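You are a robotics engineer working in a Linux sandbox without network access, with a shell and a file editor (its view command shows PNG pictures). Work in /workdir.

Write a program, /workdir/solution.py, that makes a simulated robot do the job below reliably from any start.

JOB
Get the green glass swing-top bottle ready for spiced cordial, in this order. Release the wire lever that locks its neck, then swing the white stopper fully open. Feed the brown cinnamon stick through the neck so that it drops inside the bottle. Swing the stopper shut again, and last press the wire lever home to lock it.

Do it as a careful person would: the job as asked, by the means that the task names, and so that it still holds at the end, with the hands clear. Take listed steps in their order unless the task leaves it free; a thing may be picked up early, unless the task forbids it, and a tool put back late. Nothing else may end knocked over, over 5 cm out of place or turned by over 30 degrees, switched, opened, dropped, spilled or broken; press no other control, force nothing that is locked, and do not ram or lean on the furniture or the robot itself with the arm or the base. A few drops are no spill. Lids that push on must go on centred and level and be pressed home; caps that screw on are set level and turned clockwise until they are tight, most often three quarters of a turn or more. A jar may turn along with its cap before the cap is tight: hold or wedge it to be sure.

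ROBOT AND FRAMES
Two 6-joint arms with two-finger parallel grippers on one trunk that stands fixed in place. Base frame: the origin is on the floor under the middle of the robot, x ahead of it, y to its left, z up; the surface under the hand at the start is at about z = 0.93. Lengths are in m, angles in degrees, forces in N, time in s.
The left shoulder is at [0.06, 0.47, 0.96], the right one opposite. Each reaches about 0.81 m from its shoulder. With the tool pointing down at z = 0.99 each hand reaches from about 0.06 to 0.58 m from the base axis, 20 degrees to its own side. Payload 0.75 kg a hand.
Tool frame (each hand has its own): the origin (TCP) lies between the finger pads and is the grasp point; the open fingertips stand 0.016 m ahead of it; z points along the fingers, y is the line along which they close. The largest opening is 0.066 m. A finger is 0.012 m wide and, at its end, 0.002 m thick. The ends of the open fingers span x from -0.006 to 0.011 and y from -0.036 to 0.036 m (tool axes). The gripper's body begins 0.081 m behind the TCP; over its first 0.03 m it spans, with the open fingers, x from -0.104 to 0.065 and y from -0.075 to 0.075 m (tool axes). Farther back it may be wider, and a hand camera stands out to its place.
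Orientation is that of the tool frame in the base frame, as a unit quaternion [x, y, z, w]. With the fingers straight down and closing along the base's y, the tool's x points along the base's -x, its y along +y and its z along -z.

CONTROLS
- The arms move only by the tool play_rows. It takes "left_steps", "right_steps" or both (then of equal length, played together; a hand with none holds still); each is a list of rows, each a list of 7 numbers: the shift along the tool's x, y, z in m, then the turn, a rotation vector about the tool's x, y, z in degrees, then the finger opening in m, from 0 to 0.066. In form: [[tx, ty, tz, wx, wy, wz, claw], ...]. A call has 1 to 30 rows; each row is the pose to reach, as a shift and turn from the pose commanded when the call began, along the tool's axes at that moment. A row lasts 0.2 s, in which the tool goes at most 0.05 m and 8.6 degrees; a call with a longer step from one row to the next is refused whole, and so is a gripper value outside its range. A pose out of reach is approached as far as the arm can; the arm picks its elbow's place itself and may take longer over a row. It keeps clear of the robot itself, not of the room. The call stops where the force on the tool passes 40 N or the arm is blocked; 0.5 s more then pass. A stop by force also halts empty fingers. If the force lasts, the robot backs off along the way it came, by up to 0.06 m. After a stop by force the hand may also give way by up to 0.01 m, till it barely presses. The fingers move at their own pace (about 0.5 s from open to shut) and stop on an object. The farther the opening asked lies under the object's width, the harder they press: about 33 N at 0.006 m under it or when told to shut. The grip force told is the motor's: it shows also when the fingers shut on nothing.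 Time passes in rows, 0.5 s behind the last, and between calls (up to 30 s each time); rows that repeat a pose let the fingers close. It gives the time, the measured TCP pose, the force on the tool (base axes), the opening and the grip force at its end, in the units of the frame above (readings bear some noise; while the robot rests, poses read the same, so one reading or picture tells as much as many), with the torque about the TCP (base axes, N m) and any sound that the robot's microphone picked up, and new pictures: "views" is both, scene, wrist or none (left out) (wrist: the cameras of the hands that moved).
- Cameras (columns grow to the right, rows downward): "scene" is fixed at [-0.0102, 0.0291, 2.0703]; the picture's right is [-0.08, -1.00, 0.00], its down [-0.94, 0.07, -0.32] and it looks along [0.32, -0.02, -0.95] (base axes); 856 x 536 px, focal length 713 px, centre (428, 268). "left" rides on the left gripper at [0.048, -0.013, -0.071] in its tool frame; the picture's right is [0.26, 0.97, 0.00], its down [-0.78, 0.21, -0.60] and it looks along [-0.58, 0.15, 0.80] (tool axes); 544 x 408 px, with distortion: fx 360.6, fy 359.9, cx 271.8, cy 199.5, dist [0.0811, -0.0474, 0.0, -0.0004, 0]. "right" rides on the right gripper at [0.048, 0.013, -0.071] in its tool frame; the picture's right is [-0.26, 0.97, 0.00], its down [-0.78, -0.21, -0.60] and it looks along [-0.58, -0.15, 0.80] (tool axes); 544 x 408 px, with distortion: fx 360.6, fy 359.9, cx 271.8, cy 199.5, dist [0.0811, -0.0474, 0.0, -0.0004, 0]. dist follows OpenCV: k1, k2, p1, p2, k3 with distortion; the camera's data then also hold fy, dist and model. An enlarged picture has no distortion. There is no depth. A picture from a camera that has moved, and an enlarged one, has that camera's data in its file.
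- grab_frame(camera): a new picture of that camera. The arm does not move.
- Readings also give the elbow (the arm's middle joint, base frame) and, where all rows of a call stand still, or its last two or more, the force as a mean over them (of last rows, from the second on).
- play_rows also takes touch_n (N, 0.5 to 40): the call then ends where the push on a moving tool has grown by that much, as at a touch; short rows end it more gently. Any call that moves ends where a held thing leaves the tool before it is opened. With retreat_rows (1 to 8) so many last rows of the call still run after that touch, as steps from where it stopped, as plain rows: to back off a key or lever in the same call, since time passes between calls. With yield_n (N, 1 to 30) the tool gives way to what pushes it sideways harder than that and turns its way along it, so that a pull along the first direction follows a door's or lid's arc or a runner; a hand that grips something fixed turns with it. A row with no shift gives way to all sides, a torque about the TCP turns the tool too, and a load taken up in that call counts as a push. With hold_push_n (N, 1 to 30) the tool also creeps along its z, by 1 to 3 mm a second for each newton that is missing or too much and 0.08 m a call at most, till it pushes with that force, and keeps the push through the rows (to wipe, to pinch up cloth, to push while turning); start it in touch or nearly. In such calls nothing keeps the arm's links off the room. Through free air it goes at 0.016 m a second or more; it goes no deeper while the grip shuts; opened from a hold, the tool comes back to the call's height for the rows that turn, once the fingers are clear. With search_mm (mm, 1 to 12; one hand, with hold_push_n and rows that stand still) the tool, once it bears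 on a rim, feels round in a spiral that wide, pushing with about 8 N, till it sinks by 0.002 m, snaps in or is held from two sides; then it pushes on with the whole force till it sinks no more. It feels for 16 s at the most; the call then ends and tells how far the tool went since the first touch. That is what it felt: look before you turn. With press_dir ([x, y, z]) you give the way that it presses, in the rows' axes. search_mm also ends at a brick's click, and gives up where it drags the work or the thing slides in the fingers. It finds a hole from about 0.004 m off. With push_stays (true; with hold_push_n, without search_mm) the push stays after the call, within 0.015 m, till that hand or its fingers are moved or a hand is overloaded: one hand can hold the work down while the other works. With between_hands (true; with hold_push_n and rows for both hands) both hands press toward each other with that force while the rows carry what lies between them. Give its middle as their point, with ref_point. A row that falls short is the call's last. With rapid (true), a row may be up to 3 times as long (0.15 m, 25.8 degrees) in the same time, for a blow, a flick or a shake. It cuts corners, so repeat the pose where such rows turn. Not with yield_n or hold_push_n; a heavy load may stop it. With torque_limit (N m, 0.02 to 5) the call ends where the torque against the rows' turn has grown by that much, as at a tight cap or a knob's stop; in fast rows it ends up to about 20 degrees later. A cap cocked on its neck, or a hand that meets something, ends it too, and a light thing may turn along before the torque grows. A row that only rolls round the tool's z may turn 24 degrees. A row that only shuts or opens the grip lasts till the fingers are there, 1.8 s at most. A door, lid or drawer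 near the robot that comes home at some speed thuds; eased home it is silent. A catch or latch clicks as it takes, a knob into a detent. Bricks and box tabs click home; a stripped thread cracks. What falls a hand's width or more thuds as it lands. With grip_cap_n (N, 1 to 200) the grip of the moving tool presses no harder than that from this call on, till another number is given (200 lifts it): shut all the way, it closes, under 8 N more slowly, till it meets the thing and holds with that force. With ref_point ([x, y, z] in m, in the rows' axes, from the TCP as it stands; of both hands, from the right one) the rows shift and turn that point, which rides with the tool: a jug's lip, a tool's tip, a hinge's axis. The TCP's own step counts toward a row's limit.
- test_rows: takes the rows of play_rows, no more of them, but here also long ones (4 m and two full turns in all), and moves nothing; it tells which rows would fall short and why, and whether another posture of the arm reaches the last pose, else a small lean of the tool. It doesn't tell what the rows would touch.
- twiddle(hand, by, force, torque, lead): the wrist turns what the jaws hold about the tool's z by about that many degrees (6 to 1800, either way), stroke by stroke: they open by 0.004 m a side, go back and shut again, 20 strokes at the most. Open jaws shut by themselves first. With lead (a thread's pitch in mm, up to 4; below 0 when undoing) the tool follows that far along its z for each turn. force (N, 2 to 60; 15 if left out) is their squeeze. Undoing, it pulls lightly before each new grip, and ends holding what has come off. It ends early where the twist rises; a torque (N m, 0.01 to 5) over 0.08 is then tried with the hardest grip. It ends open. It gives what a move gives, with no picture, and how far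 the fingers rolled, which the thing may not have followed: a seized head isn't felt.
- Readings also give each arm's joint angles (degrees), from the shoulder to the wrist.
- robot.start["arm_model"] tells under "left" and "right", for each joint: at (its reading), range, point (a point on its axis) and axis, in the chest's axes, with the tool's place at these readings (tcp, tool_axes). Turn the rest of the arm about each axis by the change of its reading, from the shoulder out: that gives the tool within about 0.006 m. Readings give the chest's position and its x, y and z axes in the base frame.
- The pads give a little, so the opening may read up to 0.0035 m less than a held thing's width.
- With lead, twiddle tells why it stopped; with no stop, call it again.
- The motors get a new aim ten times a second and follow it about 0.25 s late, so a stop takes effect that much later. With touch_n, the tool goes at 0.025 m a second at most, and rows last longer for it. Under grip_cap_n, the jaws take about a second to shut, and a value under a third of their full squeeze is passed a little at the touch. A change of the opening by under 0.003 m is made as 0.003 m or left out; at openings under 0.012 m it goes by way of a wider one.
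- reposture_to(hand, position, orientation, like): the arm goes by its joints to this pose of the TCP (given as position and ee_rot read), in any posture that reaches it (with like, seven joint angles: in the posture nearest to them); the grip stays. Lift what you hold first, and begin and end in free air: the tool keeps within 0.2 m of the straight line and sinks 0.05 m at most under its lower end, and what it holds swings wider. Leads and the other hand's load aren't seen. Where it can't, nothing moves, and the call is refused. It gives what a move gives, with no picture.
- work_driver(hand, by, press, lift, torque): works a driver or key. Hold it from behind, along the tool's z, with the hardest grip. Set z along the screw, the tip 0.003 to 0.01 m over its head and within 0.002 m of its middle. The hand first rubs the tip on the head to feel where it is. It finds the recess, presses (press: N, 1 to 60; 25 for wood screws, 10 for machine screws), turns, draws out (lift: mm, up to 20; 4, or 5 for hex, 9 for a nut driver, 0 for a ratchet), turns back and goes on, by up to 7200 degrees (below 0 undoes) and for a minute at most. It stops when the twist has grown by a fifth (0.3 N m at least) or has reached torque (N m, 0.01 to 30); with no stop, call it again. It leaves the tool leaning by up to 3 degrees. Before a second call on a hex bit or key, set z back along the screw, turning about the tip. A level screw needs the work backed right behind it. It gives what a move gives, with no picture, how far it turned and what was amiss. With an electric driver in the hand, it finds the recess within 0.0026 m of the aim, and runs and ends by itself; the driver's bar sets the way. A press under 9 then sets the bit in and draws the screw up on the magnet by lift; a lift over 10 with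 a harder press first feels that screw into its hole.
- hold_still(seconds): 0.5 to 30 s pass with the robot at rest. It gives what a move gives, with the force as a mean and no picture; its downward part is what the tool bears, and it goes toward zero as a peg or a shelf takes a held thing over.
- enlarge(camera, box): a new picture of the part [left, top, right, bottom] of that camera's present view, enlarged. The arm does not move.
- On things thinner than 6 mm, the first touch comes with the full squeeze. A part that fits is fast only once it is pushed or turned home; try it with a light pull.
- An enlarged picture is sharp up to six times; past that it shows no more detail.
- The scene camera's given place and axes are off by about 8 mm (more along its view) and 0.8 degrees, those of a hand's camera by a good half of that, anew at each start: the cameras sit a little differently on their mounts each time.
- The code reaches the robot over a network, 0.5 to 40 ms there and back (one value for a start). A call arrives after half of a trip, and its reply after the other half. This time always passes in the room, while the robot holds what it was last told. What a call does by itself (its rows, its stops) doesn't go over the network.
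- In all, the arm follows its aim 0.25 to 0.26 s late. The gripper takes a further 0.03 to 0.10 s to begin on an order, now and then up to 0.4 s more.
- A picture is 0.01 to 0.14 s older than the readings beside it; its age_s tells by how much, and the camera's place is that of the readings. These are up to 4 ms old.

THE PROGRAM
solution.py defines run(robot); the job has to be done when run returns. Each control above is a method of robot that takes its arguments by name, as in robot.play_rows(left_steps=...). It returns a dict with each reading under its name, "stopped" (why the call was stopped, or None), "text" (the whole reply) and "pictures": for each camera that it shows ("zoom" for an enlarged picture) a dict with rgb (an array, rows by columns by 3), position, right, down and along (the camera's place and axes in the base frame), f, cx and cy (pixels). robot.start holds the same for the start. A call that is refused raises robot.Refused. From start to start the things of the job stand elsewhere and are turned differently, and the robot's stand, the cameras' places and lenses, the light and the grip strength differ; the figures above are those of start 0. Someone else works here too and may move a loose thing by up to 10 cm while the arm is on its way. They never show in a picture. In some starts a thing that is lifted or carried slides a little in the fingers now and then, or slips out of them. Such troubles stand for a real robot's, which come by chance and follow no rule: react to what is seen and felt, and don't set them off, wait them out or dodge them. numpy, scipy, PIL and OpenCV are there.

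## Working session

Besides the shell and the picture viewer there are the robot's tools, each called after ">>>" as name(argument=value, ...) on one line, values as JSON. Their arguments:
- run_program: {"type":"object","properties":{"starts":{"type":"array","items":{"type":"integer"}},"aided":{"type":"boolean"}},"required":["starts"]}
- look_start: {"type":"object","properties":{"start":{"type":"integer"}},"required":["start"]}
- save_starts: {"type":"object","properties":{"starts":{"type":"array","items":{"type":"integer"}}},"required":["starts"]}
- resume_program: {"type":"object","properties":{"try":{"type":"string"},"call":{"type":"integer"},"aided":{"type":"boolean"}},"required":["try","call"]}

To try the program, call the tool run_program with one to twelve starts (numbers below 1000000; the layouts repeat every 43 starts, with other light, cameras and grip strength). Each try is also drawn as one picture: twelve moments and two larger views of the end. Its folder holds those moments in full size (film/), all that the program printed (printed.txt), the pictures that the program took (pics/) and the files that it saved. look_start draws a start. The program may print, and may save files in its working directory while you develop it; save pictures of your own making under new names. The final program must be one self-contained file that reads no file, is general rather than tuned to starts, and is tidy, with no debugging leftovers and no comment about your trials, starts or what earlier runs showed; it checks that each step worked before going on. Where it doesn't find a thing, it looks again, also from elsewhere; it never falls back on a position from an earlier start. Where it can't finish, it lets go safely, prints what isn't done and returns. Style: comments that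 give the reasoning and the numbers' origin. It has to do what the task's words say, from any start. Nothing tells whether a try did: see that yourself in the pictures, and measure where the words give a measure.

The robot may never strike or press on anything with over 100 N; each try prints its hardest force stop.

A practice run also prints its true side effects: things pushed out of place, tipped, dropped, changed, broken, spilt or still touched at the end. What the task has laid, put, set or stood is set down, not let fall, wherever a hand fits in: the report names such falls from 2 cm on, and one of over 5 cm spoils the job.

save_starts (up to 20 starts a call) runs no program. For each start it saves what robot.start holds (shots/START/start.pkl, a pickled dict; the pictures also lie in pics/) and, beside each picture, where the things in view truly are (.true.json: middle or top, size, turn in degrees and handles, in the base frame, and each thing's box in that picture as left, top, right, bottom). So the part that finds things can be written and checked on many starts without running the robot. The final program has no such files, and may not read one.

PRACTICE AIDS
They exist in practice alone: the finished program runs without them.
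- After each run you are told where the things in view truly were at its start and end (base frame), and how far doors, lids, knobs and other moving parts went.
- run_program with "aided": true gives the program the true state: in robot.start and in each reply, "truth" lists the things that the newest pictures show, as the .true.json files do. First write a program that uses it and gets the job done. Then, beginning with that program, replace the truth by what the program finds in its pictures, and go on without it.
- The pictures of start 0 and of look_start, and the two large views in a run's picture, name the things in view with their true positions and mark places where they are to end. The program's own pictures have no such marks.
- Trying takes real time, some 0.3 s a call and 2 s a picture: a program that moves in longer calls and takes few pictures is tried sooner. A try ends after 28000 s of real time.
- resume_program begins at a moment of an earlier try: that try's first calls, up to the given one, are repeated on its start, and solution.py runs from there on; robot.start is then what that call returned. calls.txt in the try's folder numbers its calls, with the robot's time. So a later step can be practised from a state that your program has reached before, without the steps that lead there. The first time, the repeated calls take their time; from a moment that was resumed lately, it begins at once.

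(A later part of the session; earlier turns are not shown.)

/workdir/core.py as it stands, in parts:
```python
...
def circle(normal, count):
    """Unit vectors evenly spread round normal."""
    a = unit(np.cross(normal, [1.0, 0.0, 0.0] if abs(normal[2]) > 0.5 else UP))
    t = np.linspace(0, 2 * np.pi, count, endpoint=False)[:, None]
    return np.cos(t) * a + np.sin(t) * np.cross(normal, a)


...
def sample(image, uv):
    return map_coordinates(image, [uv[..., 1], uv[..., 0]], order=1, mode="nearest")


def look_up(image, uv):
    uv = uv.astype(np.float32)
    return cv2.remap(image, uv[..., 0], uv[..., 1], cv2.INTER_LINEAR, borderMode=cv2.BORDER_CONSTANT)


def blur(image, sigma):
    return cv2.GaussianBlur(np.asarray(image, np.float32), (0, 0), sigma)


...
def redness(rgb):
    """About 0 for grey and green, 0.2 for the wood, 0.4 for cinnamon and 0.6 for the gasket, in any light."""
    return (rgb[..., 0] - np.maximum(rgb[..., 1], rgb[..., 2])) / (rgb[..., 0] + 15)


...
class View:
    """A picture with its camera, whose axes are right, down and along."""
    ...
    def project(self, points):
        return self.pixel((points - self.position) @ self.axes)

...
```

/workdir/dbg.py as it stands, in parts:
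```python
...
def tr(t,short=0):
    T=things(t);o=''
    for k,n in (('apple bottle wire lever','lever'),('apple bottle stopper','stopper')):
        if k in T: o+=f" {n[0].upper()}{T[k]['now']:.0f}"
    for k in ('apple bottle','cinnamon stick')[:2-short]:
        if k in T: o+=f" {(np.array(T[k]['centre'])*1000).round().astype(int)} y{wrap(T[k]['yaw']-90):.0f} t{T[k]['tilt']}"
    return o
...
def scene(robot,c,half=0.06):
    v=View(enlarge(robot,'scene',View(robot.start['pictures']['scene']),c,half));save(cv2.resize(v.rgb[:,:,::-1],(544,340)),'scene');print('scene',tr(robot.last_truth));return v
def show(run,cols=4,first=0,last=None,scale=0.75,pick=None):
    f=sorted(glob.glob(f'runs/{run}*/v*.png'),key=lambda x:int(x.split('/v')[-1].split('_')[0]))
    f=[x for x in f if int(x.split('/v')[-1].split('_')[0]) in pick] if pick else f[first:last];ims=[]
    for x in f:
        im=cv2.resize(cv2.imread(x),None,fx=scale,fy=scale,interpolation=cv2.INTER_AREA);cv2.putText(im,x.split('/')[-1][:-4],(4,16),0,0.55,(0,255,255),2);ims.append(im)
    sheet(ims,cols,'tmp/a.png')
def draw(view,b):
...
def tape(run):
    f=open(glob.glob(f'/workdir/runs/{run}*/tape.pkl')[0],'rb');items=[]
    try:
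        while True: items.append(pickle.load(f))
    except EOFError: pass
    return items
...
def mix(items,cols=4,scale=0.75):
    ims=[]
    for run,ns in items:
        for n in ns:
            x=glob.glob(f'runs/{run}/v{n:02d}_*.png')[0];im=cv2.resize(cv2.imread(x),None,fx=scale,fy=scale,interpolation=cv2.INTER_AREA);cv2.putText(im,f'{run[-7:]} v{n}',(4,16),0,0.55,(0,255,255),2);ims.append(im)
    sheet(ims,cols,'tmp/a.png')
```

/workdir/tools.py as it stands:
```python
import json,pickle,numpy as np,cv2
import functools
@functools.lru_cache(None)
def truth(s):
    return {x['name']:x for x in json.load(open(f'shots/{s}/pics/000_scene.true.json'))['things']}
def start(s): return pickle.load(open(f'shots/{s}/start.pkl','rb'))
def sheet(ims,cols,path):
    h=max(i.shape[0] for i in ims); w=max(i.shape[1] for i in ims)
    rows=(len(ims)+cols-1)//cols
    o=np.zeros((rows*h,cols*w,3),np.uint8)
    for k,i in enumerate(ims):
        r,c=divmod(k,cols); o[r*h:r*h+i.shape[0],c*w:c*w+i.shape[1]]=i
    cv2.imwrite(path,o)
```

```bash
cd /workdir && cat > t12.py <<'E'
from dbg import *
ims=[]
for s in range(43):
    st=start(s);v=View(st['pictures']['scene'])
    xs=np.arange(0.80,0.15,-0.003);ys=np.arange(0.35,-0.45,-0.003)
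    P=np.stack(np.meshgrid(xs,ys,indexing='ij'),-1);P=np.dstack([P,np.full(P.shape[:2],0.93)])
    im=look_up(blur(v.rgb,0.8),v.project(P)).astype(np.uint8)[:,:,::-1].copy()
    for x in (0.3,0.35,0.4):
        r=int((0.8-x)/0.003);im[r,::4]=(0,255,255)
    T=truth(s)
    for k in ('apple bottle','cinnamon stick'):
        if k in T:
            c=T[k]['centre'];cv2.circle(im,(int((0.35-c[1])/0.003),int((0.8-c[0])/0.003)),11 if 'bot' in k else 3,(255,0,255),1)
    cv2.putText(im,str(s),(3,16),0,0.6,(0,255,0),2);ims.append(im[50:])
    cv2.putText(ims[-1],str(s),(3,16),0,0.6,(0,255,0),2)
sheet(ims,7,'tmp/a.png')
E
python3 t12.py
```

```text
(no output)
```

View /workdir/tmp/a.png

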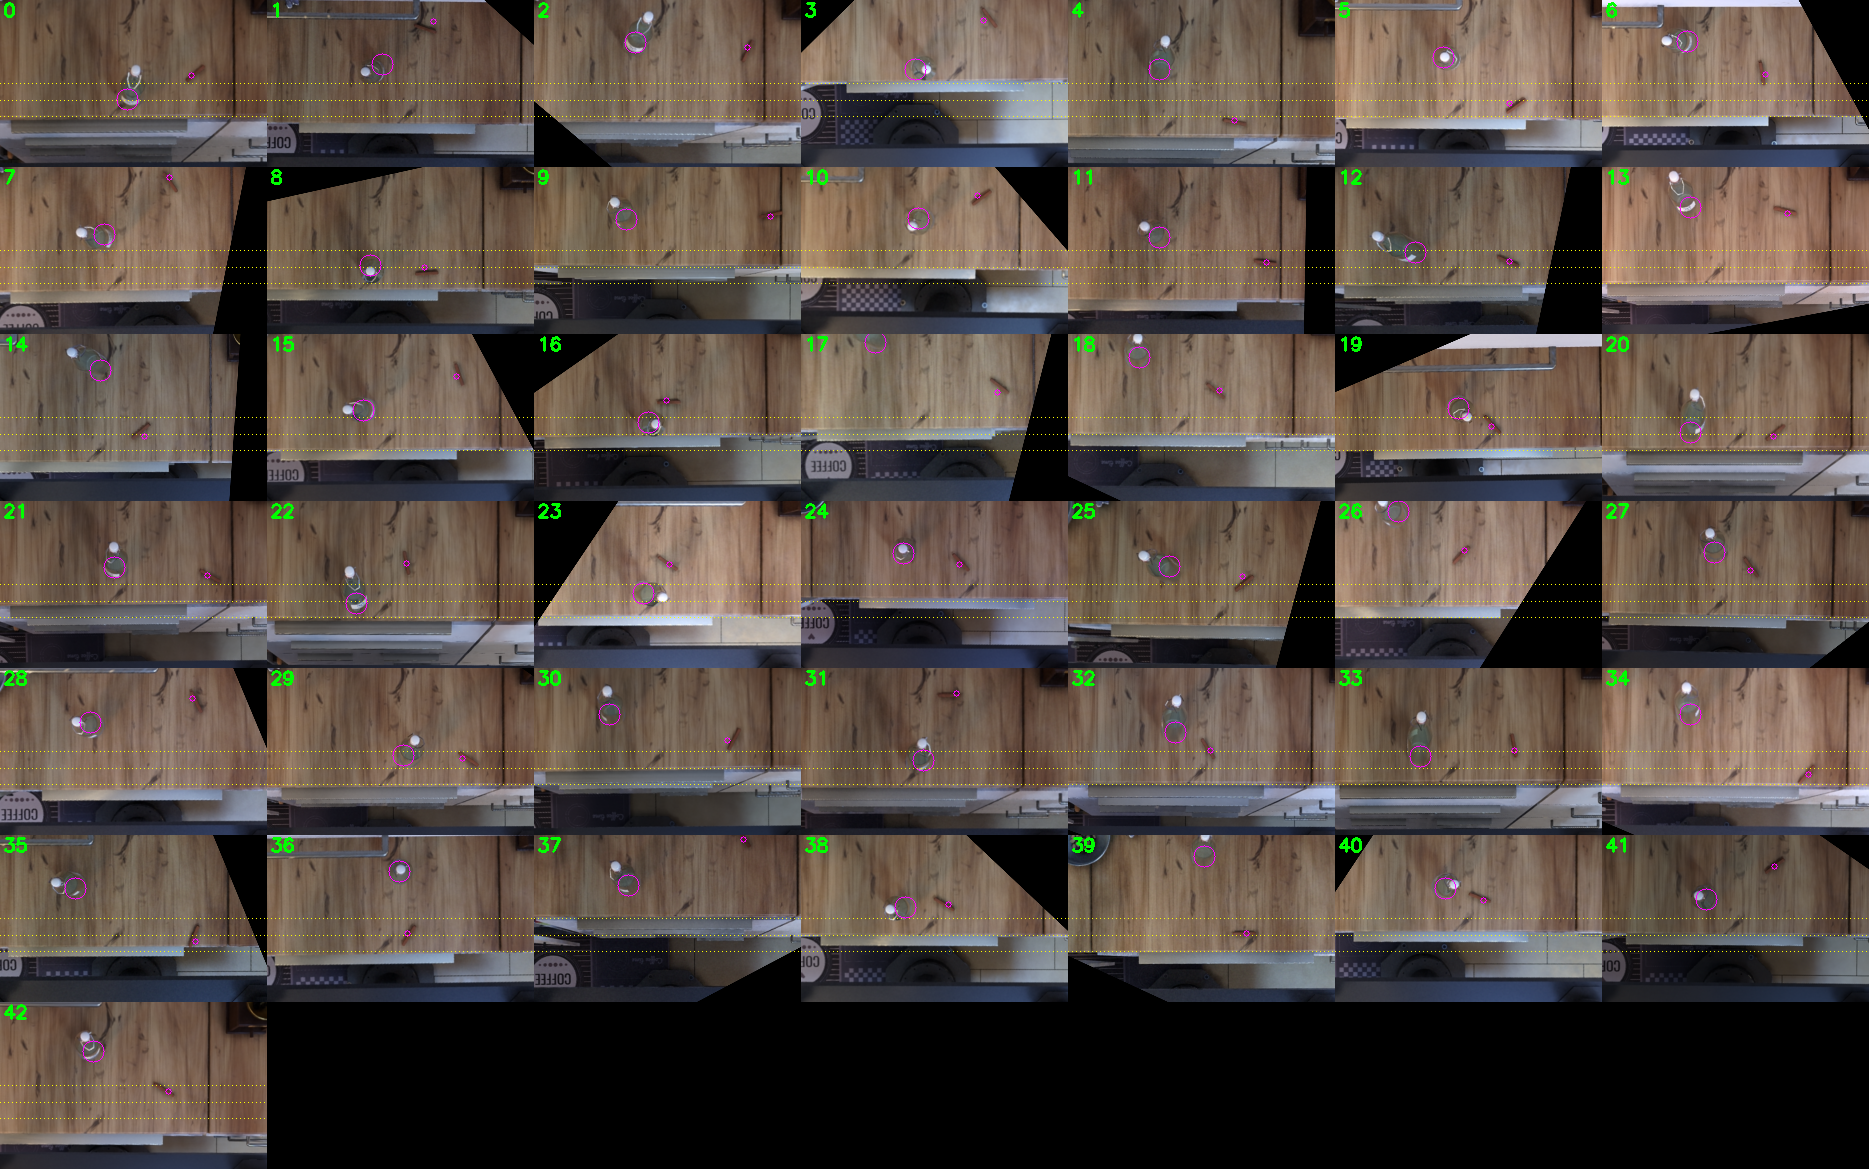

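```bash
cd /workdir; grep -n "^#1[2-4][0-9] " runs/022_start23/moves.txt | cut -c1-210; cat > t13.py <<'E'
from dbg import *
it=tape('022_start23')
ims=[]
for n in (127,133,138,139,182,183):
    name,rep=it[n]
    print(n,name,list(rep.get('pictures',{})),tr(rep.get('truth')))
    p=rep.get('pictures',{}).get('zoom')
    if p is not None: ims.append(cv2.resize(p['rgb'][:,:,::-1],(544,408)))
sheet(ims,3,'tmp/a.png')
E
python3 t13.py
```

```text
77:#121 r p=[0.3842 0.0426 1.1544] e=[ 1.4 -1.6  0.1] gap=0.0086 q=[ 48.  15.  -0.  80.  71.  33. -77.] sag=[-0.3  0.9 -0.   0.6 -0.1  0.5 -0.2] {}
78:#122 r p=[0.3828 0.0442 1.154 ] e=[-0.  -0.  -0.3] gap=0.0086 q=[ 48.  15.   0.  81.  72.  33. -79.] sag=[-0.4  0.9 -0.   0.7  0.4  0.6 -1. ] {}
79:#125 r p=[0.3762 0.0898 1.1785] e=[-1.4  1.1  0. ] gap=0.0086 q=[ 52.  22.  -0.  67.  60.  32. -64.] sag=[-0.1  0.8 -0.   0.9 -0.1 -0.  -0.3] {'step': 0.012}
80:#126 r p=[0.3775 0.0891 1.1767] e=[-0.1  0.4  0.2] gap=0.0086 q=[ 52.  22.  -0.  67.  61.  33. -66.] sag=[-0.1  0.9 -0.   0.7  0.1  0.1 -0.5] {'step': 0.004}
81:#129 r p=[0.3778 0.0887 1.1682] e=[-0.2  1.6 -2.2] gap=0.0086 q=[ 52.  22.   0.  68.  62.  32. -67.] sag=[ 0.   1.1 -0.   0.5 -0.4  0.1  0.2] {'step': 0.004}
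82:#130 r p=[0.3781 0.0884 1.168 ] e=[ 0.1  1.3 -2.4] gap=0.0086 q=[ 52.  22.  -0.  68.  63.  32. -68.] sag=[ 0.   1.4 -0.   0.5 -0.2  0.1  0.1] {'step': 0.004}
83:#131 r p=[0.3788 0.0879 1.1678] e=[ 0.8  0.8 -2.6] gap=0.0086 q=[ 52.  22.   0.  68.  63.  32. -68.] sag=[-0.   1.6 -0.   0.4  0.   0.3  0. ] {'step': 0.004}
84:#132 r p=[0.3789 0.0877 1.1654] e=[ 0.9  0.6 -5. ] gap=0.0086 q=[ 52.  22.  -0.  69.  63.  32. -68.] sag=[ 0.   1.8 -0.   0.6 -0.1  0.1 -0.3] {'step': 0.004}
85:#135 r p=[0.3774 0.0877 1.1618] e=[-0.6  0.6  1.4] gap=0.0086 q=[ 52.  22.  -0.  70.  65.  31. -70.] sag=[ 0.   1.8 -0.   0.6 -0.1  0.1 -0.3] {'step': 0.004, 'free': False}
86:#136 r p=[0.3771 0.0873 1.1567] e=[-0.9  0.2  1.3] gap=0.0086 q=[ 52.  21.   0.  71.  67.  31. -72.] sag=[ 0.   1.8 -0.   0.6 -0.1  0.1 -0.3] {'step': 0.004, 'free': False}
87:#137 r p=[0.3769 0.0871 1.1547] e=[-1.1 -0.   1. ] gap=0.0086 q=[ 52.  21.   0.  72.  68.  31. -73.] sag=[ 0.   1.8 -0.   0.6 -0.1  0.1 -0.3] {'step': 0.004, 'free': False}
88:#140 r p=[0.3769 0.0871 1.1792] e=[-0. -0.  1.] gap=0.0086 q=[ 52.  21.   0.  67.  61.  33. -65.] sag=[ 0.   1.8 -0.   0.5 -0.1  0.1  0. ] {'step': 0.005}
89:#141 r p=[0.3775 0.0913 1.1828] e=[-1.8 -3.4  8.1] gap=0.0086 q=[ 52.  22.   0.  65.  61.  33. -64.] sag=[-0.1  1.1 -0.   0.7  0.1  0.2 -0.5] {'step': 0.004}
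90:#142 r p=[0.3794 0.0944 1.178 ] e=[ 0.1 -0.3  3.3] gap=0.0086 q=[ 52.  23.  -0.  65.  61.  32. -64.] sag=[-0.   0.9 -0.   0.8  0.4 -0.1 -0.6] {'step': 0.004}
91:#143 r p=[0.3787 0.095  1.1739] e=[-0.6  0.3 -0.8] gap=0.0086 q=[ 52.  23.  -0.  65.  61.  33. -64.] sag=[-0.   0.9 -0.   0.8  0.3 -0.1 -0.5] {'step': 0.004}
92:#146 r p=[0.3792 0.0943 1.1637] e=[-0.2  1.5 -4.9] gap=0.0086 q=[ 52.  23.   0.  67.  62.  32. -66.] sag=[ 0.1  1.2 -0.   0.7 -0.2  0.   0. ] {'step': 0.004}
93:#147 r p=[0.3798 0.0942 1.1637] e=[ 0.4  1.4 -4.9] gap=0.0086 q=[ 52.  23.   0.  67.  62.  32. -66.] sag=[ 0.2  1.5 -0.   0.8 -0.3 -0.1  0.1] {'step': 0.004}
94:#148 r p=[0.3806 0.0932 1.1662] e=[ 1.2  0.4 -2.4] gap=0.0086 q=[ 52.  23.   0.  67.  63.  32. -66.] sag=[ 0.1  1.7 -0.   0.8 -0.2 -0.2 -0.1] {'step': 0.004}
95:#149 r p=[0.3802 0.093  1.1688] e=[0.8 0.2 0.2] gap=0.0086 q=[ 52.  23.  -0.  67.  62.  32. -66.] sag=[ 0.1  1.8 -0.   0.6 -0.5 -0.1  0.1] {'step': 0.004}
127 enlarge ['zoom']  L58 S130 [ 383  101 1032] y-34 t0 [ 381   98 1184] y-100 t98
133 enlarge ['zoom']  L58 S130 [ 383  101 1032] y-34 t0 [ 382   97 1172] y-100 t97
138 enlarge ['zoom']  L58 S130 [ 383  101 1032] y-34 t0 [ 381   96 1161] y-100 t98
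139 enlarge ['zoom']  L58 S130 [ 383  101 1032] y-34 t0 [ 381   96 1161] y-100 t98
182 enlarge ['zoom']  L57 S130 [ 383  101 1032] y-34 t0 [ 381   96 1155] y-99 t98
183 enlarge ['zoom']  L57 S130 [ 383  101 1032] y-34 t0 [ 381   96 1155] y-100 t98
```

View /workdir/tmp/a.png

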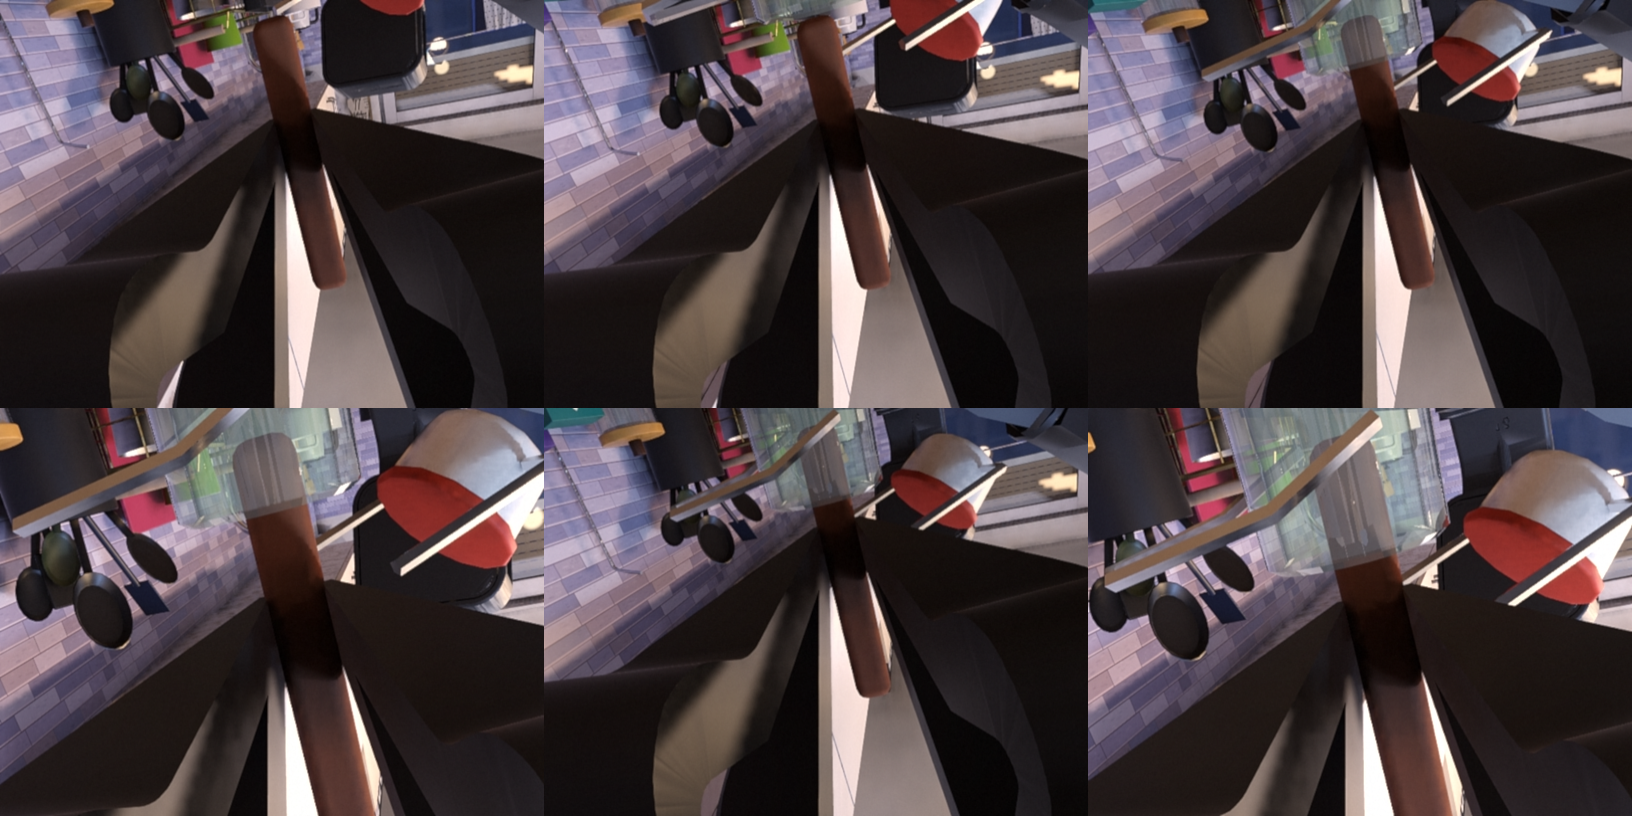

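```bash
cd /workdir && cat t11.py; cat > t13.py <<'E'
from dbg import *
it=tape('022_start23')
for n,(a,b) in ((139,((265,30),(295,200))),(183,((245,35),(295,200)))):
    p=it[n][1]['pictures']['zoom'];rgb=blur(cv2.resize(p['rgb'],(544,408)),2)
    uv=np.linspace(a,b,18);print(n,sample(redness(rgb),uv).round(2));print(np.stack([sample(rgb[...,k],uv) for k in range(3)]).round())
E
python3 t13.py; cut -c1-190 runs/022_start17/log.txt | grep -v "^#[0-9]* [a-z_]*$" | sed -n 18,90p
```

```text
from dbg import *
H={}
def data(run,n,sw):
    v,g,(a,k),t,f=pickle.load(open(f'runs/{run}/look{n:02d}.pkl','rb'))
    if run not in H: H[run]=Hand(type('Rb',(),{'start':tape(run)[0]}),'right')
    A=v.axes@H[run].mount[1].T;p=v.position-A@H[run].mount[0];h=as_picked(np.degrees(np.arcsin(sw)))
    return v,p,A,HeldStick(p+A@h.origin,A@h.axes),sw
D=[data(*x) for x in (('021_start3',58,0.087),('021_start3',29,0.087),('021_start23',28,0.31),('021_start17',49,0),('021_start17',50,0))]
for tag in ('hover2','in'):
  v,w,p,A,gap,b,held,T=pickle.load(open(f'runs/019_start0/both_{tag}.pkl','rb'));h=as_picked(0);D.append((w,p,A,HeldStick(p+A@h.origin,A@h.axes),0))
for v,p,A,g,_ in D:
    uv=v.project(g.at(np.arange(34,10,-2)[:,None]*np.array([MM,0,0])));rgb=blur(v.rgb,2)
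    print(sample(redness(rgb),uv).round(2),sample(rgb[...,0],uv).round()[::2])
139 [0.02 0.06 0.08 0.09 0.1  0.1  0.09 0.17 0.38 0.41 0.42 0.42 0.42 0.41 0.39 0.39 0.4  0.38]
[[ 99. 105. 113. 117. 120. 121. 117.  91.  66.  60.  60.  58.  53.  44.  40.  37.  32.  21.]
 [ 92.  96. 102. 105. 107. 108. 104.  73.  35.  30.  28.  27.  25.  20.  18.  17.  13.   7.]
 [ 97.  99. 103. 104. 105. 106. 103.  69.  26.  21.  20.  19.  17.  12.  11.  10.   7.   3.]]
183 [ 0.17  0.17 -0.    0.07  0.08  0.09  0.09  0.09  0.09  0.04 -0.03  0.02  0.2   0.41  0.4   0.4   0.39  0.4 ]
[[118. 135. 171. 105. 107. 110. 119. 116. 117. 115. 111.  92.  81.  50.  47.  44.  38.  22.]
 [ 96. 110. 164.  96.  97.  98. 106. 104. 106. 107. 108.  86.  61.  23.  22.  20.  17.   7.]
 [ 85.  94. 172.  96.  97.  98. 105. 103. 105. 110. 116.  90.  59.  15.  14.  13.  10.   3.]]
#50 v13 d [ 1  2 -1] [ 392    0 1132] tilt [-0.3 -0.1] psi -39 L0 S-1 =0.42 |  L-0 S-0 [ 398   13 1032] y-36 t0
#62 v14 d [ 3 -3 -4] [ 404   18 1135] tilt [0.1 0.8] psi -22 L0 S-1 =0.42 |  L-0 S-0 [ 411   34 1033] y-18 t0
#62 take_hold left -67.022
#64 v15 d [10  9 -7] [ 414   26 1128] tilt [-0.5 -1.6] psi -17 L-0 S-1 =0.47 |  L-0 S-0 [ 411   34 1032] y-18 t0
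#66 v16 d [0 0 0] [ 414   27 1130] tilt [ 0.  -0.5] psi -19 L-0 S0 =0.42 |  L-0 S-0 [ 411   34 1032] y-18 t0
#71 v17 d [-2  2 -2] [ 413   29 1128] tilt [-0.7  0.6] psi -18 L-0 S-1 =0.44 |  L-0 S-0 [ 411   34 1032] y-18 t0
#80 v18 d [-8  1 12] [ 405   29 1139] tilt [-1.8 -0.7] psi -19 L1 S-0 =0.54 |  L-0 S-0 [ 410   34 1033] y-18 t0
#82 v19 d [ 0  1 -1] [ 406   30 1141] tilt [-0.4 -0.2] psi -19 L0 S-0 =0.58 |  L-0 S-0 [ 410   34 1033] y-18 t0
#84 v20 d [ 1  0 -1] [ 407   30 1140] tilt [-0.2  0.1] psi -19 L1 S0 =0.57 |  L-0 S-0 [ 410   34 1033] y-18 t0
#91 v21 d [-1  2  1] [ 406   32 1141] tilt [1.1 0.7] psi -17 L63 S1 =0.57 |  L60 S-0 [ 410   34 1033] y-16 t2
#91 swing_stopper 130.0
#96 v22 d [0 2 0] [ 406   35 1141] tilt [-0.   1.9] psi -14 L61 S-0 =0.47 |  L60 S-0 [ 410   34 1033] y-16 t2
#98 v23 d [ 0  1 -2] [ 406   36 1142] tilt [-0.9  0.8] psi -14 L60 S-1 =0.48 |  L60 S-0 [ 410   34 1033] y-16 t2
#107 v24 d [0 0 1] [ 405   36 1143] tilt [-0.  -1.3] psi -16 L61 S130 =0.57 |  L60 S130 [ 410   34 1033] y-16 t2
#113 v25 d [ 1 -1 -2] [ 495 -245  932] tilt [ 5.7 -3.3] psi 52 =0.65 |  [ 476 -239  934] y-129 t0
#117 v26 d [-20  10   2] [ 475 -235  936] tilt [ 2.1 -1.5] psi -127 =0.63 |  [ 476 -239  934] y-129 t0
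#120 v27 d [-1 -1  3] [ 474 -237  939] tilt [ 7.7 -1.3] psi -127 =0.66 |  [ 476 -239  934] y-129 t0
#134 v28 d [ 9 -1 -3] [ 414   35 1139] tilt [-2.   0.7] psi -19 L60 S130 =0.51 |  L60 S130 [ 409   34 1033] y-16 t1
#137 v29 d [-2  0 -1] [ 414   35 1141] tilt [-0.3 -0.5] psi -17 L60 S130 =0.50 |  L60 S130 [ 409   34 1033] y-15 t1
#140 v30 d [-1  0 -1] [ 413   35 1140] tilt [0.2 0.3] psi -17 L59 S130 =0.48 |  L60 S130 [ 409   34 1033] y-15 t1
#141 v31 d [ 0 -3  0] [ 434  -11 1153] tilt [  7.4 -56.7] psi 94 =0.83 |  [ 431   -9 1151] y-81 t93
#141    held [-7.4  0.  13.7] [ 1.   -0.   -0.06] out 24.8 end [ 20.9 -42.6 -22. ] mid [ 21. -43.  13.] [ 22. -43.  14.] b=0.52
#142 enter_mouth  0.0
#144 v32 d [ 0 -3  0] [ 413   33 1187] tilt [  7.5 -56.7] psi 96 =0.84 |  [ 411   35 1184] y-81 t93
#144    held [-7.4 -0.  13.7] [ 1.   -0.   -0.06] out 24.8 end [ 0.1  1.1 11.9] mid [ 0.  1. 47.] [ 2.  1. 47.] b=0.52
#145 v33 d [ 0 -1 -4] [ 413   35 1183] tilt [  7.7 -56.7] psi 72 =0.61 |  [ 411   35 1183] y-81 t93
#145    held [-7.4 -0.  13.7] [ 1.   -0.   -0.06] out 24.8 end [ 0.8  0.7 11.9] mid [ 1.  1. 47.] [ 2.  1. 46.] b=0.44
#150 v34 d [ 0 -3  0] [ 413   33 1178] tilt [  7.2 -56.8] psi 100 =0.84 |  [ 410   35 1176] y-81 t93
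#150    held [-7.3  0.  13.7] [ 1.   -0.   -0.06] out 24.8 end [0.7 0.4 3.2] mid [ 1.  0. 38.] [ 1.  1. 39.] b=0.52
#151 v35 d [ 0 -1 -3] [ 412   35 1175] tilt [  7.4 -56.8] psi 73 =0.65 |  [ 410   35 1176] y-81 t93
#151    held [-7.3  0.  13.7] [ 1.   -0.   -0.06] out 24.8 end [0.6 0.3 3.2] mid [ 1.  0. 38.] [ 1.  1. 39.] b=0.47
#155 v36 d [ 0 -1 -1] [ 412   35 1140] tilt [ 0.1 -0.9] psi -17 L59 S129 =0.41 |  L60 S130 [ 409   34 1033] y-15 t1
#158 v37 d [ 0 -1  0] [ 412   33 1139] tilt [0.1 0.8] psi -18 L60 S129 =0.46 |  L60 S130 [ 409   34 1033] y-16 t1
#160 heard  thud
#167 v38 d [-1  2  0] [771 332 934] tilt [-2.6  0.9] psi 119 =0.16 |  [407  47 969] y-81 t73
#168 v39 d [-6 -3  0] [390 107 934] tilt [4.3 0.3] psi 90 =0.16 |  [407  47 969] y-81 t73
#169 v40 d [0 6 0] [770 384 934] tilt [-0.1  2.6] psi 62 =0.19 |  [407  47 969] y-81 t73
#170 v41 d [3 1 4] [ 689 -373  938] tilt [-0.6 -1.7] psi 40 =0.08 |  [407  47 969] y-81 t73
#170 swing_stopper 0.0
#176 v42 d [-6  0  3] [ 406   34 1142] tilt [-2.4  0.5] psi -16 L61 S130 =0.55 |  L59 S130 [ 409   34 1033] y-15 t1
#178 v43 d [ 0  1 -1] [ 405   35 1140] tilt [ 0.1 -0. ] psi -15 L61 S130 =0.58 |  L59 S130 [ 409   34 1033] y-15 t1
#180 v44 d [ 0 -3 -1] [ 405   31 1139] tilt [0.6 1.2] psi -18 L60 S129 =0.54 |  L59 S130 [ 409   34 1033] y-15 t1
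#185 heard  thud
#189 v45 d [0 1 2] [ 406   32 1142] tilt [ 1.6 -1.2] psi -12 L57 S1 =0.48 |  L55 S0 [ 409   35 1033] y-15 t0
#192 v46 d [ 0 -2 -2] [ 406   31 1139] tilt [-1.2 -1.9] psi -14 L55 S-0 =0.64 |  L54 S0 [ 409   35 1033] y-15 t0
#197 v47 d [1 1 0] [ 406   30 1139] tilt [-0.1  0. ] psi -15 L56 S1 =0.60 |  L54 S0 [ 409   35 1033] y-15 t0
#200 heard  click
#203 v48 d [-2  1  1] [ 404   31 1140] tilt [ 1.3 -1.5] psi -15 L19 S-1 =0.59 |  L18 S0 [ 408   34 1033] y-15 t0
#203 TROUBLE lock_lever the lever did not lock
#207 TROUBLE lock_lever the right arm cannot reach that far
#214 v49 d [19 -5  0] [ 422   26 1137] tilt [-0.8 -0.5] psi -14 L19 S-0 =0.59 |  L18 S-0 [ 408   34 1032] y-15 t0
#215 v50 d [ 0 -1  1] [ 422   25 1139] tilt [-0.9 -0.7] psi -15 L18 S0 =0.59 |  L18 S-0 [ 408   34 1032] y-15 t0
#220 v51 d [-22  -5 -14] [ 401   21 1123] tilt [-1.3 -3.6] psi -17 L20 S-1 =0.58 |  L18 S-0 [ 408   34 1032] y-15 t0
#220 bring left  [0.4   0.02  1.136]
#220 stroke left -37.047 [0.4   0.02  1.136] -10.906
#220 take_hold left -37.047
#222 v52 d [-2 -1  0] [ 400   21 1129] tilt [ 0.4 -0.2] psi -17 L19 S-0 =0.51 |  L18 S-0 [ 408   34 1032] y-15 t0
#224 v53 d [ 3 -1  1] [ 402   20 1131] tilt [-0.2 -0. ] psi -17 L19 S-1 =0.51 |  L18 S-0 [ 408   34 1032] y-15 t0
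#226 v54 d [-4 -5  4] [ 398   15 1135] tilt [-0.   1.3] psi -19 L19 S-1 =0.50 |  L18 S-0 [ 408   34 1032] y-15 t0
#228 v55 d [3 0 1] [ 401   14 1135] tilt [ 1.3 -0.7] psi -19 L19 S-0 =0.46 |  L18 S-0 [ 408   34 1032] y-15 t0
#231 v56 d [2 2 0] [ 402   17 1136] tilt [-0.6 -0. ] psi -19 L19 S-1 =0.38 |  L18 S-0 [ 408   34 1032] y-15 t0
#234 v57 d [0 0 0] [ 402   17 1135] tilt [-0.2 -0. ] psi -19 L19 S-1 =0.37 |  L18 S-0 [ 408   34 1032] y-15 t0
#248 v58 d [  5 -10  -2] [ 406   11 1132] tilt [-0.  -1.1] psi -28 L19 S-1 =0.39 |  L18 S-0 [ 410   26 1033] y-24 t0
#248 take_hold left -72.883
#250 v59 d [10  7 -2] [ 416   19 1130] tilt [-1.  -0.3] psi -23 L19 S-1 =0.44 |  L18 S-0 [ 410   26 1032] y-24 t0
#252 v60 d [-1  0 -1] [ 415   19 1129] tilt [-0.1 -0.6] psi -25 L20 S0 =0.47 |  L18 S-0 [ 410   26 1032] y-24 t0
#257 v61 d [-1  2 -3] [ 414   22 1127] tilt [-0.6  1.1] psi -25 L20 S-1 =0.43 |  L18 S-0 [ 410   26 1032] y-24 t0
#264 v62 d [-7  0 13] [ 408   21 1140] tilt [-0.7 -1.3] psi -24 L20 S-1 =0.61 |  L18 S-0 [ 410   26 1033] y-23 t0
#267 v63 d [-1  2  0] [ 407   23 1139] tilt [-0.4 -0.3] psi -23 L18 S-1 =0.65 |  L18 S-0 [ 410   26 1033] y-23 t0
#272 v64 d [0 0 0] [ 406   23 1139] tilt [-0.2  0.2] psi -23 L19 S0 =0.59 |  L18 S-0 [ 410   26 1033] y-23 t0
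#275 heard  click
#278 v65 d [0 1 1] [ 407   24 1140] tilt [ 1.9 -1.7] psi -24 L3 S0 =0.58 |  L-0 S-0 [ 410   26 1033] y-23 t0
#278 come_near left
```

```bash
cd /workdir && grep -E "^#(19[3-9]|20[0-3]|26[89]|27[0-8]) " runs/022_start17/moves.txt | cut -c1-200; ls -l --time-style=+%H:%M runs/022_start*/{v01*,film.png,log.txt}; grep -h -B1 -A1 click runs/02[01]_start*/log.txt | cut -c1-150; python3 -c "
from dbg import *
mix([('022_start17',[47,48,64,65])],4,0.9)"
```

```text
#193 r p=[ 0.4462 -0.013   1.1737] e=[ 1.5  0.7 -8. ] gap=0.0657 q=[ 31.  38.  -0.  50. -90. -80.   1.] sag=[-0.1  1.6  0.   0.7 -0.8 -0.2 -0. ] {}
#194 r p=[ 0.4448 -0.0136  1.1801] e=[ 0.1  0.1 -1.6] gap=0.0657 q=[ 31.  37.   0.  50. -89. -80.   1.] sag=[-0.1  1.6  0.   1.2 -0.5 -0.2 -0.3] {}
#195 r p=[ 0.444  -0.0137  1.1853] e=[-0.7  0.   3.6] gap=0.0657 q=[ 31.  37.   0.  49. -90. -80.   1.] sag=[-0.   1.5  0.   0.8 -0.5 -0.2 -0.2] {}
#196 r p=[ 0.4444 -0.0135  1.1805] e=[-0.3  0.2 -1.2] gap=0.0657 q=[ 31.  37.   0.  50. -90. -80.   1.] sag=[-0.   1.5  0.   1.1 -0.5 -0.1 -0.6] {}
#198 r p=[0.4362 0.0054 1.1911] e=[-1.2 -2.   9. ] gap=0.0657 q=[ 33.  38.   0.  47. -90. -77.   2.] sag=[-0.1  1.1  0.   0.6 -0.3 -0.2 -0.4] {'step': 0.006}
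#199 r p=[0.4374 0.0076 1.183 ] e=[-0.   0.2  0.9] gap=0.0657 q=[ 33.  39.  -0.  47. -90. -77.   2.] sag=[-0.1  1.2  0.   0.2 -0.4 -0.3 -0.2] {'step': 0.006}
#200 r p=[0.4371 0.0102 1.1284] e=[  3.    1.9 -10.5] gap=0.0657 q=[ 33.  39.  -0.  57. -88. -77.  -7.] sag=[-0.1  1.2  0.   0.2 -0.4 -0.3 -0.2] {'step': 0.003, 'free': False}
#201 r p=[0.437  0.0102 1.1285] e=[ 2.9  1.9 -8.4] gap=0.0657 q=[ 33.  39.  -0.  57. -88. -77.  -7.] sag=[-0.1  1.2  0.   0.2 -0.4 -0.3 -0.2] {'step': 0.002, 'free': False}
#202 r p=[ 0.4539 -0.023   1.1376] e=[ 2.6  2.9 -9.1] gap=0.0657 q=[ 29.  38.   0.  57. -88. -81.  -6.] sag=[ 0.   2.   0.   0.2 -0.4  0.1 -0.1] {'step': 0.008}
#268 r p=[ 0.4376 -0.0264  1.1868] e=[-1.2 -0.5  4.9] gap=0.0657 q=[ 31.  27.  -0.  67. -87. -71.  -7.] sag=[-0.   1.5 -0.   0.4 -0.3  0.1 -0.4] {}
#269 r p=[ 0.4372 -0.0261  1.1846] e=[-1.6 -0.2  2.7] gap=0.0657 q=[ 31.  27.   0.  67. -87. -71.  -7.] sag=[ 0.   1.2 -0.   0.5 -0.2  0.1 -0.5] {}
#270 r p=[ 0.4377 -0.0258  1.1836] e=[-1.1  0.1  1.7] gap=0.0657 q=[ 31.  27.   0.  67. -87. -71.  -6.] sag=[ 0.1  1.  -0.   0.5 -0.3  0.1 -0.3] {}
#271 r p=[ 0.4387 -0.0256  1.1816] e=[-0.1  0.3 -0.3] gap=0.0657 q=[ 31.  27.  -0.  67. -87. -71.  -6.] sag=[ 0.1  1.  -0.   0.5 -0.4  0.2 -0.2] {}
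#273 r p=[ 0.4349 -0.006   1.1835] e=[ 0.5 -1.8  1.4] gap=0.0657 q=[ 33.  29.  -0.  64. -87. -69.  -5.] sag=[-0.   0.9 -0.   0.6 -0.3  0.1 -0.2] {'step': 0.006}
#274 r p=[ 0.4347 -0.0045  1.1829] e=[ 0.3 -0.3  0.8] gap=0.0657 q=[ 33.  29.   0.  64. -88. -69.  -5.] sag=[-0.1  0.9 -0.   0.4 -0.5  0.   0. ] {'step': 0.006}
#275 r p=[ 0.4346 -0.0024  1.1389] e=[3.3 0.5 0. ] gap=0.0651 q=[ 33.  30.  -0.  70. -85. -69. -13.] sag=[-0.1  0.9 -0.   0.4 -0.5  0.   0. ] {'step': 0.003, 'free': False}
#276 r p=[ 0.4347 -0.0028  1.1384] e=[3.4 0.1 1.5] gap=0.0645 q=[ 33.  30.  -0.  71. -84. -69. -14.] sag=[-0.1  0.9 -0.   0.4 -0.5  0.   0. ] {'step': 0.002, 'free': False}
#277 r p=[ 0.4456 -0.0354  1.1376] e=[ 2.1  3.8 -9.1] gap=0.0657 q=[ 29.  29.  -0.  73. -85. -73. -13.] sag=[ 0.1  1.7 -0.   0.3 -0.3  0.2 -0.1] {'step': 0.008}
-rw-r--r-- 1 agent agent 1430259 00:00 runs/022_start17/film.png
-rw-r--r-- 1 agent agent    9806 00:38 runs/022_start17/log.txt
-rw-r--r-- 1 agent agent  247756 00:19 runs/022_start17/v01_s.png
-rw-r--r-- 1 agent agent 1536794 00:00 runs/022_start23/film.png
-rw-r--r-- 1 agent agent   35176 01:04 runs/022_start23/log.txt
-rw-r--r-- 1 agent agent  252078 00:19 runs/022_start23/v01_s.png
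-rw-r--r-- 1 agent agent 1522948 00:00 runs/022_start3/film.png
-rw-r--r-- 1 agent agent   35125 00:44 runs/022_start3/log.txt
-rw-r--r-- 1 agent agent  202827 00:19 runs/022_start3/v01_s.png
#243 v69 d [4 3 3] [ 404   15 1153] tilt [-0.6  1.2] psi -26 L60 S0 =0.58 |  L47 S-0 [ 421   32 1033] y-27 t0
#247 heard  click
#250 v70 d [1 0 2] [ 404   16 1156] tilt [ 1.7 -3. ] psi -26 L3 S0 =0.63 |  L-0 S-0 [ 421   32 1033] y-27 t0
```

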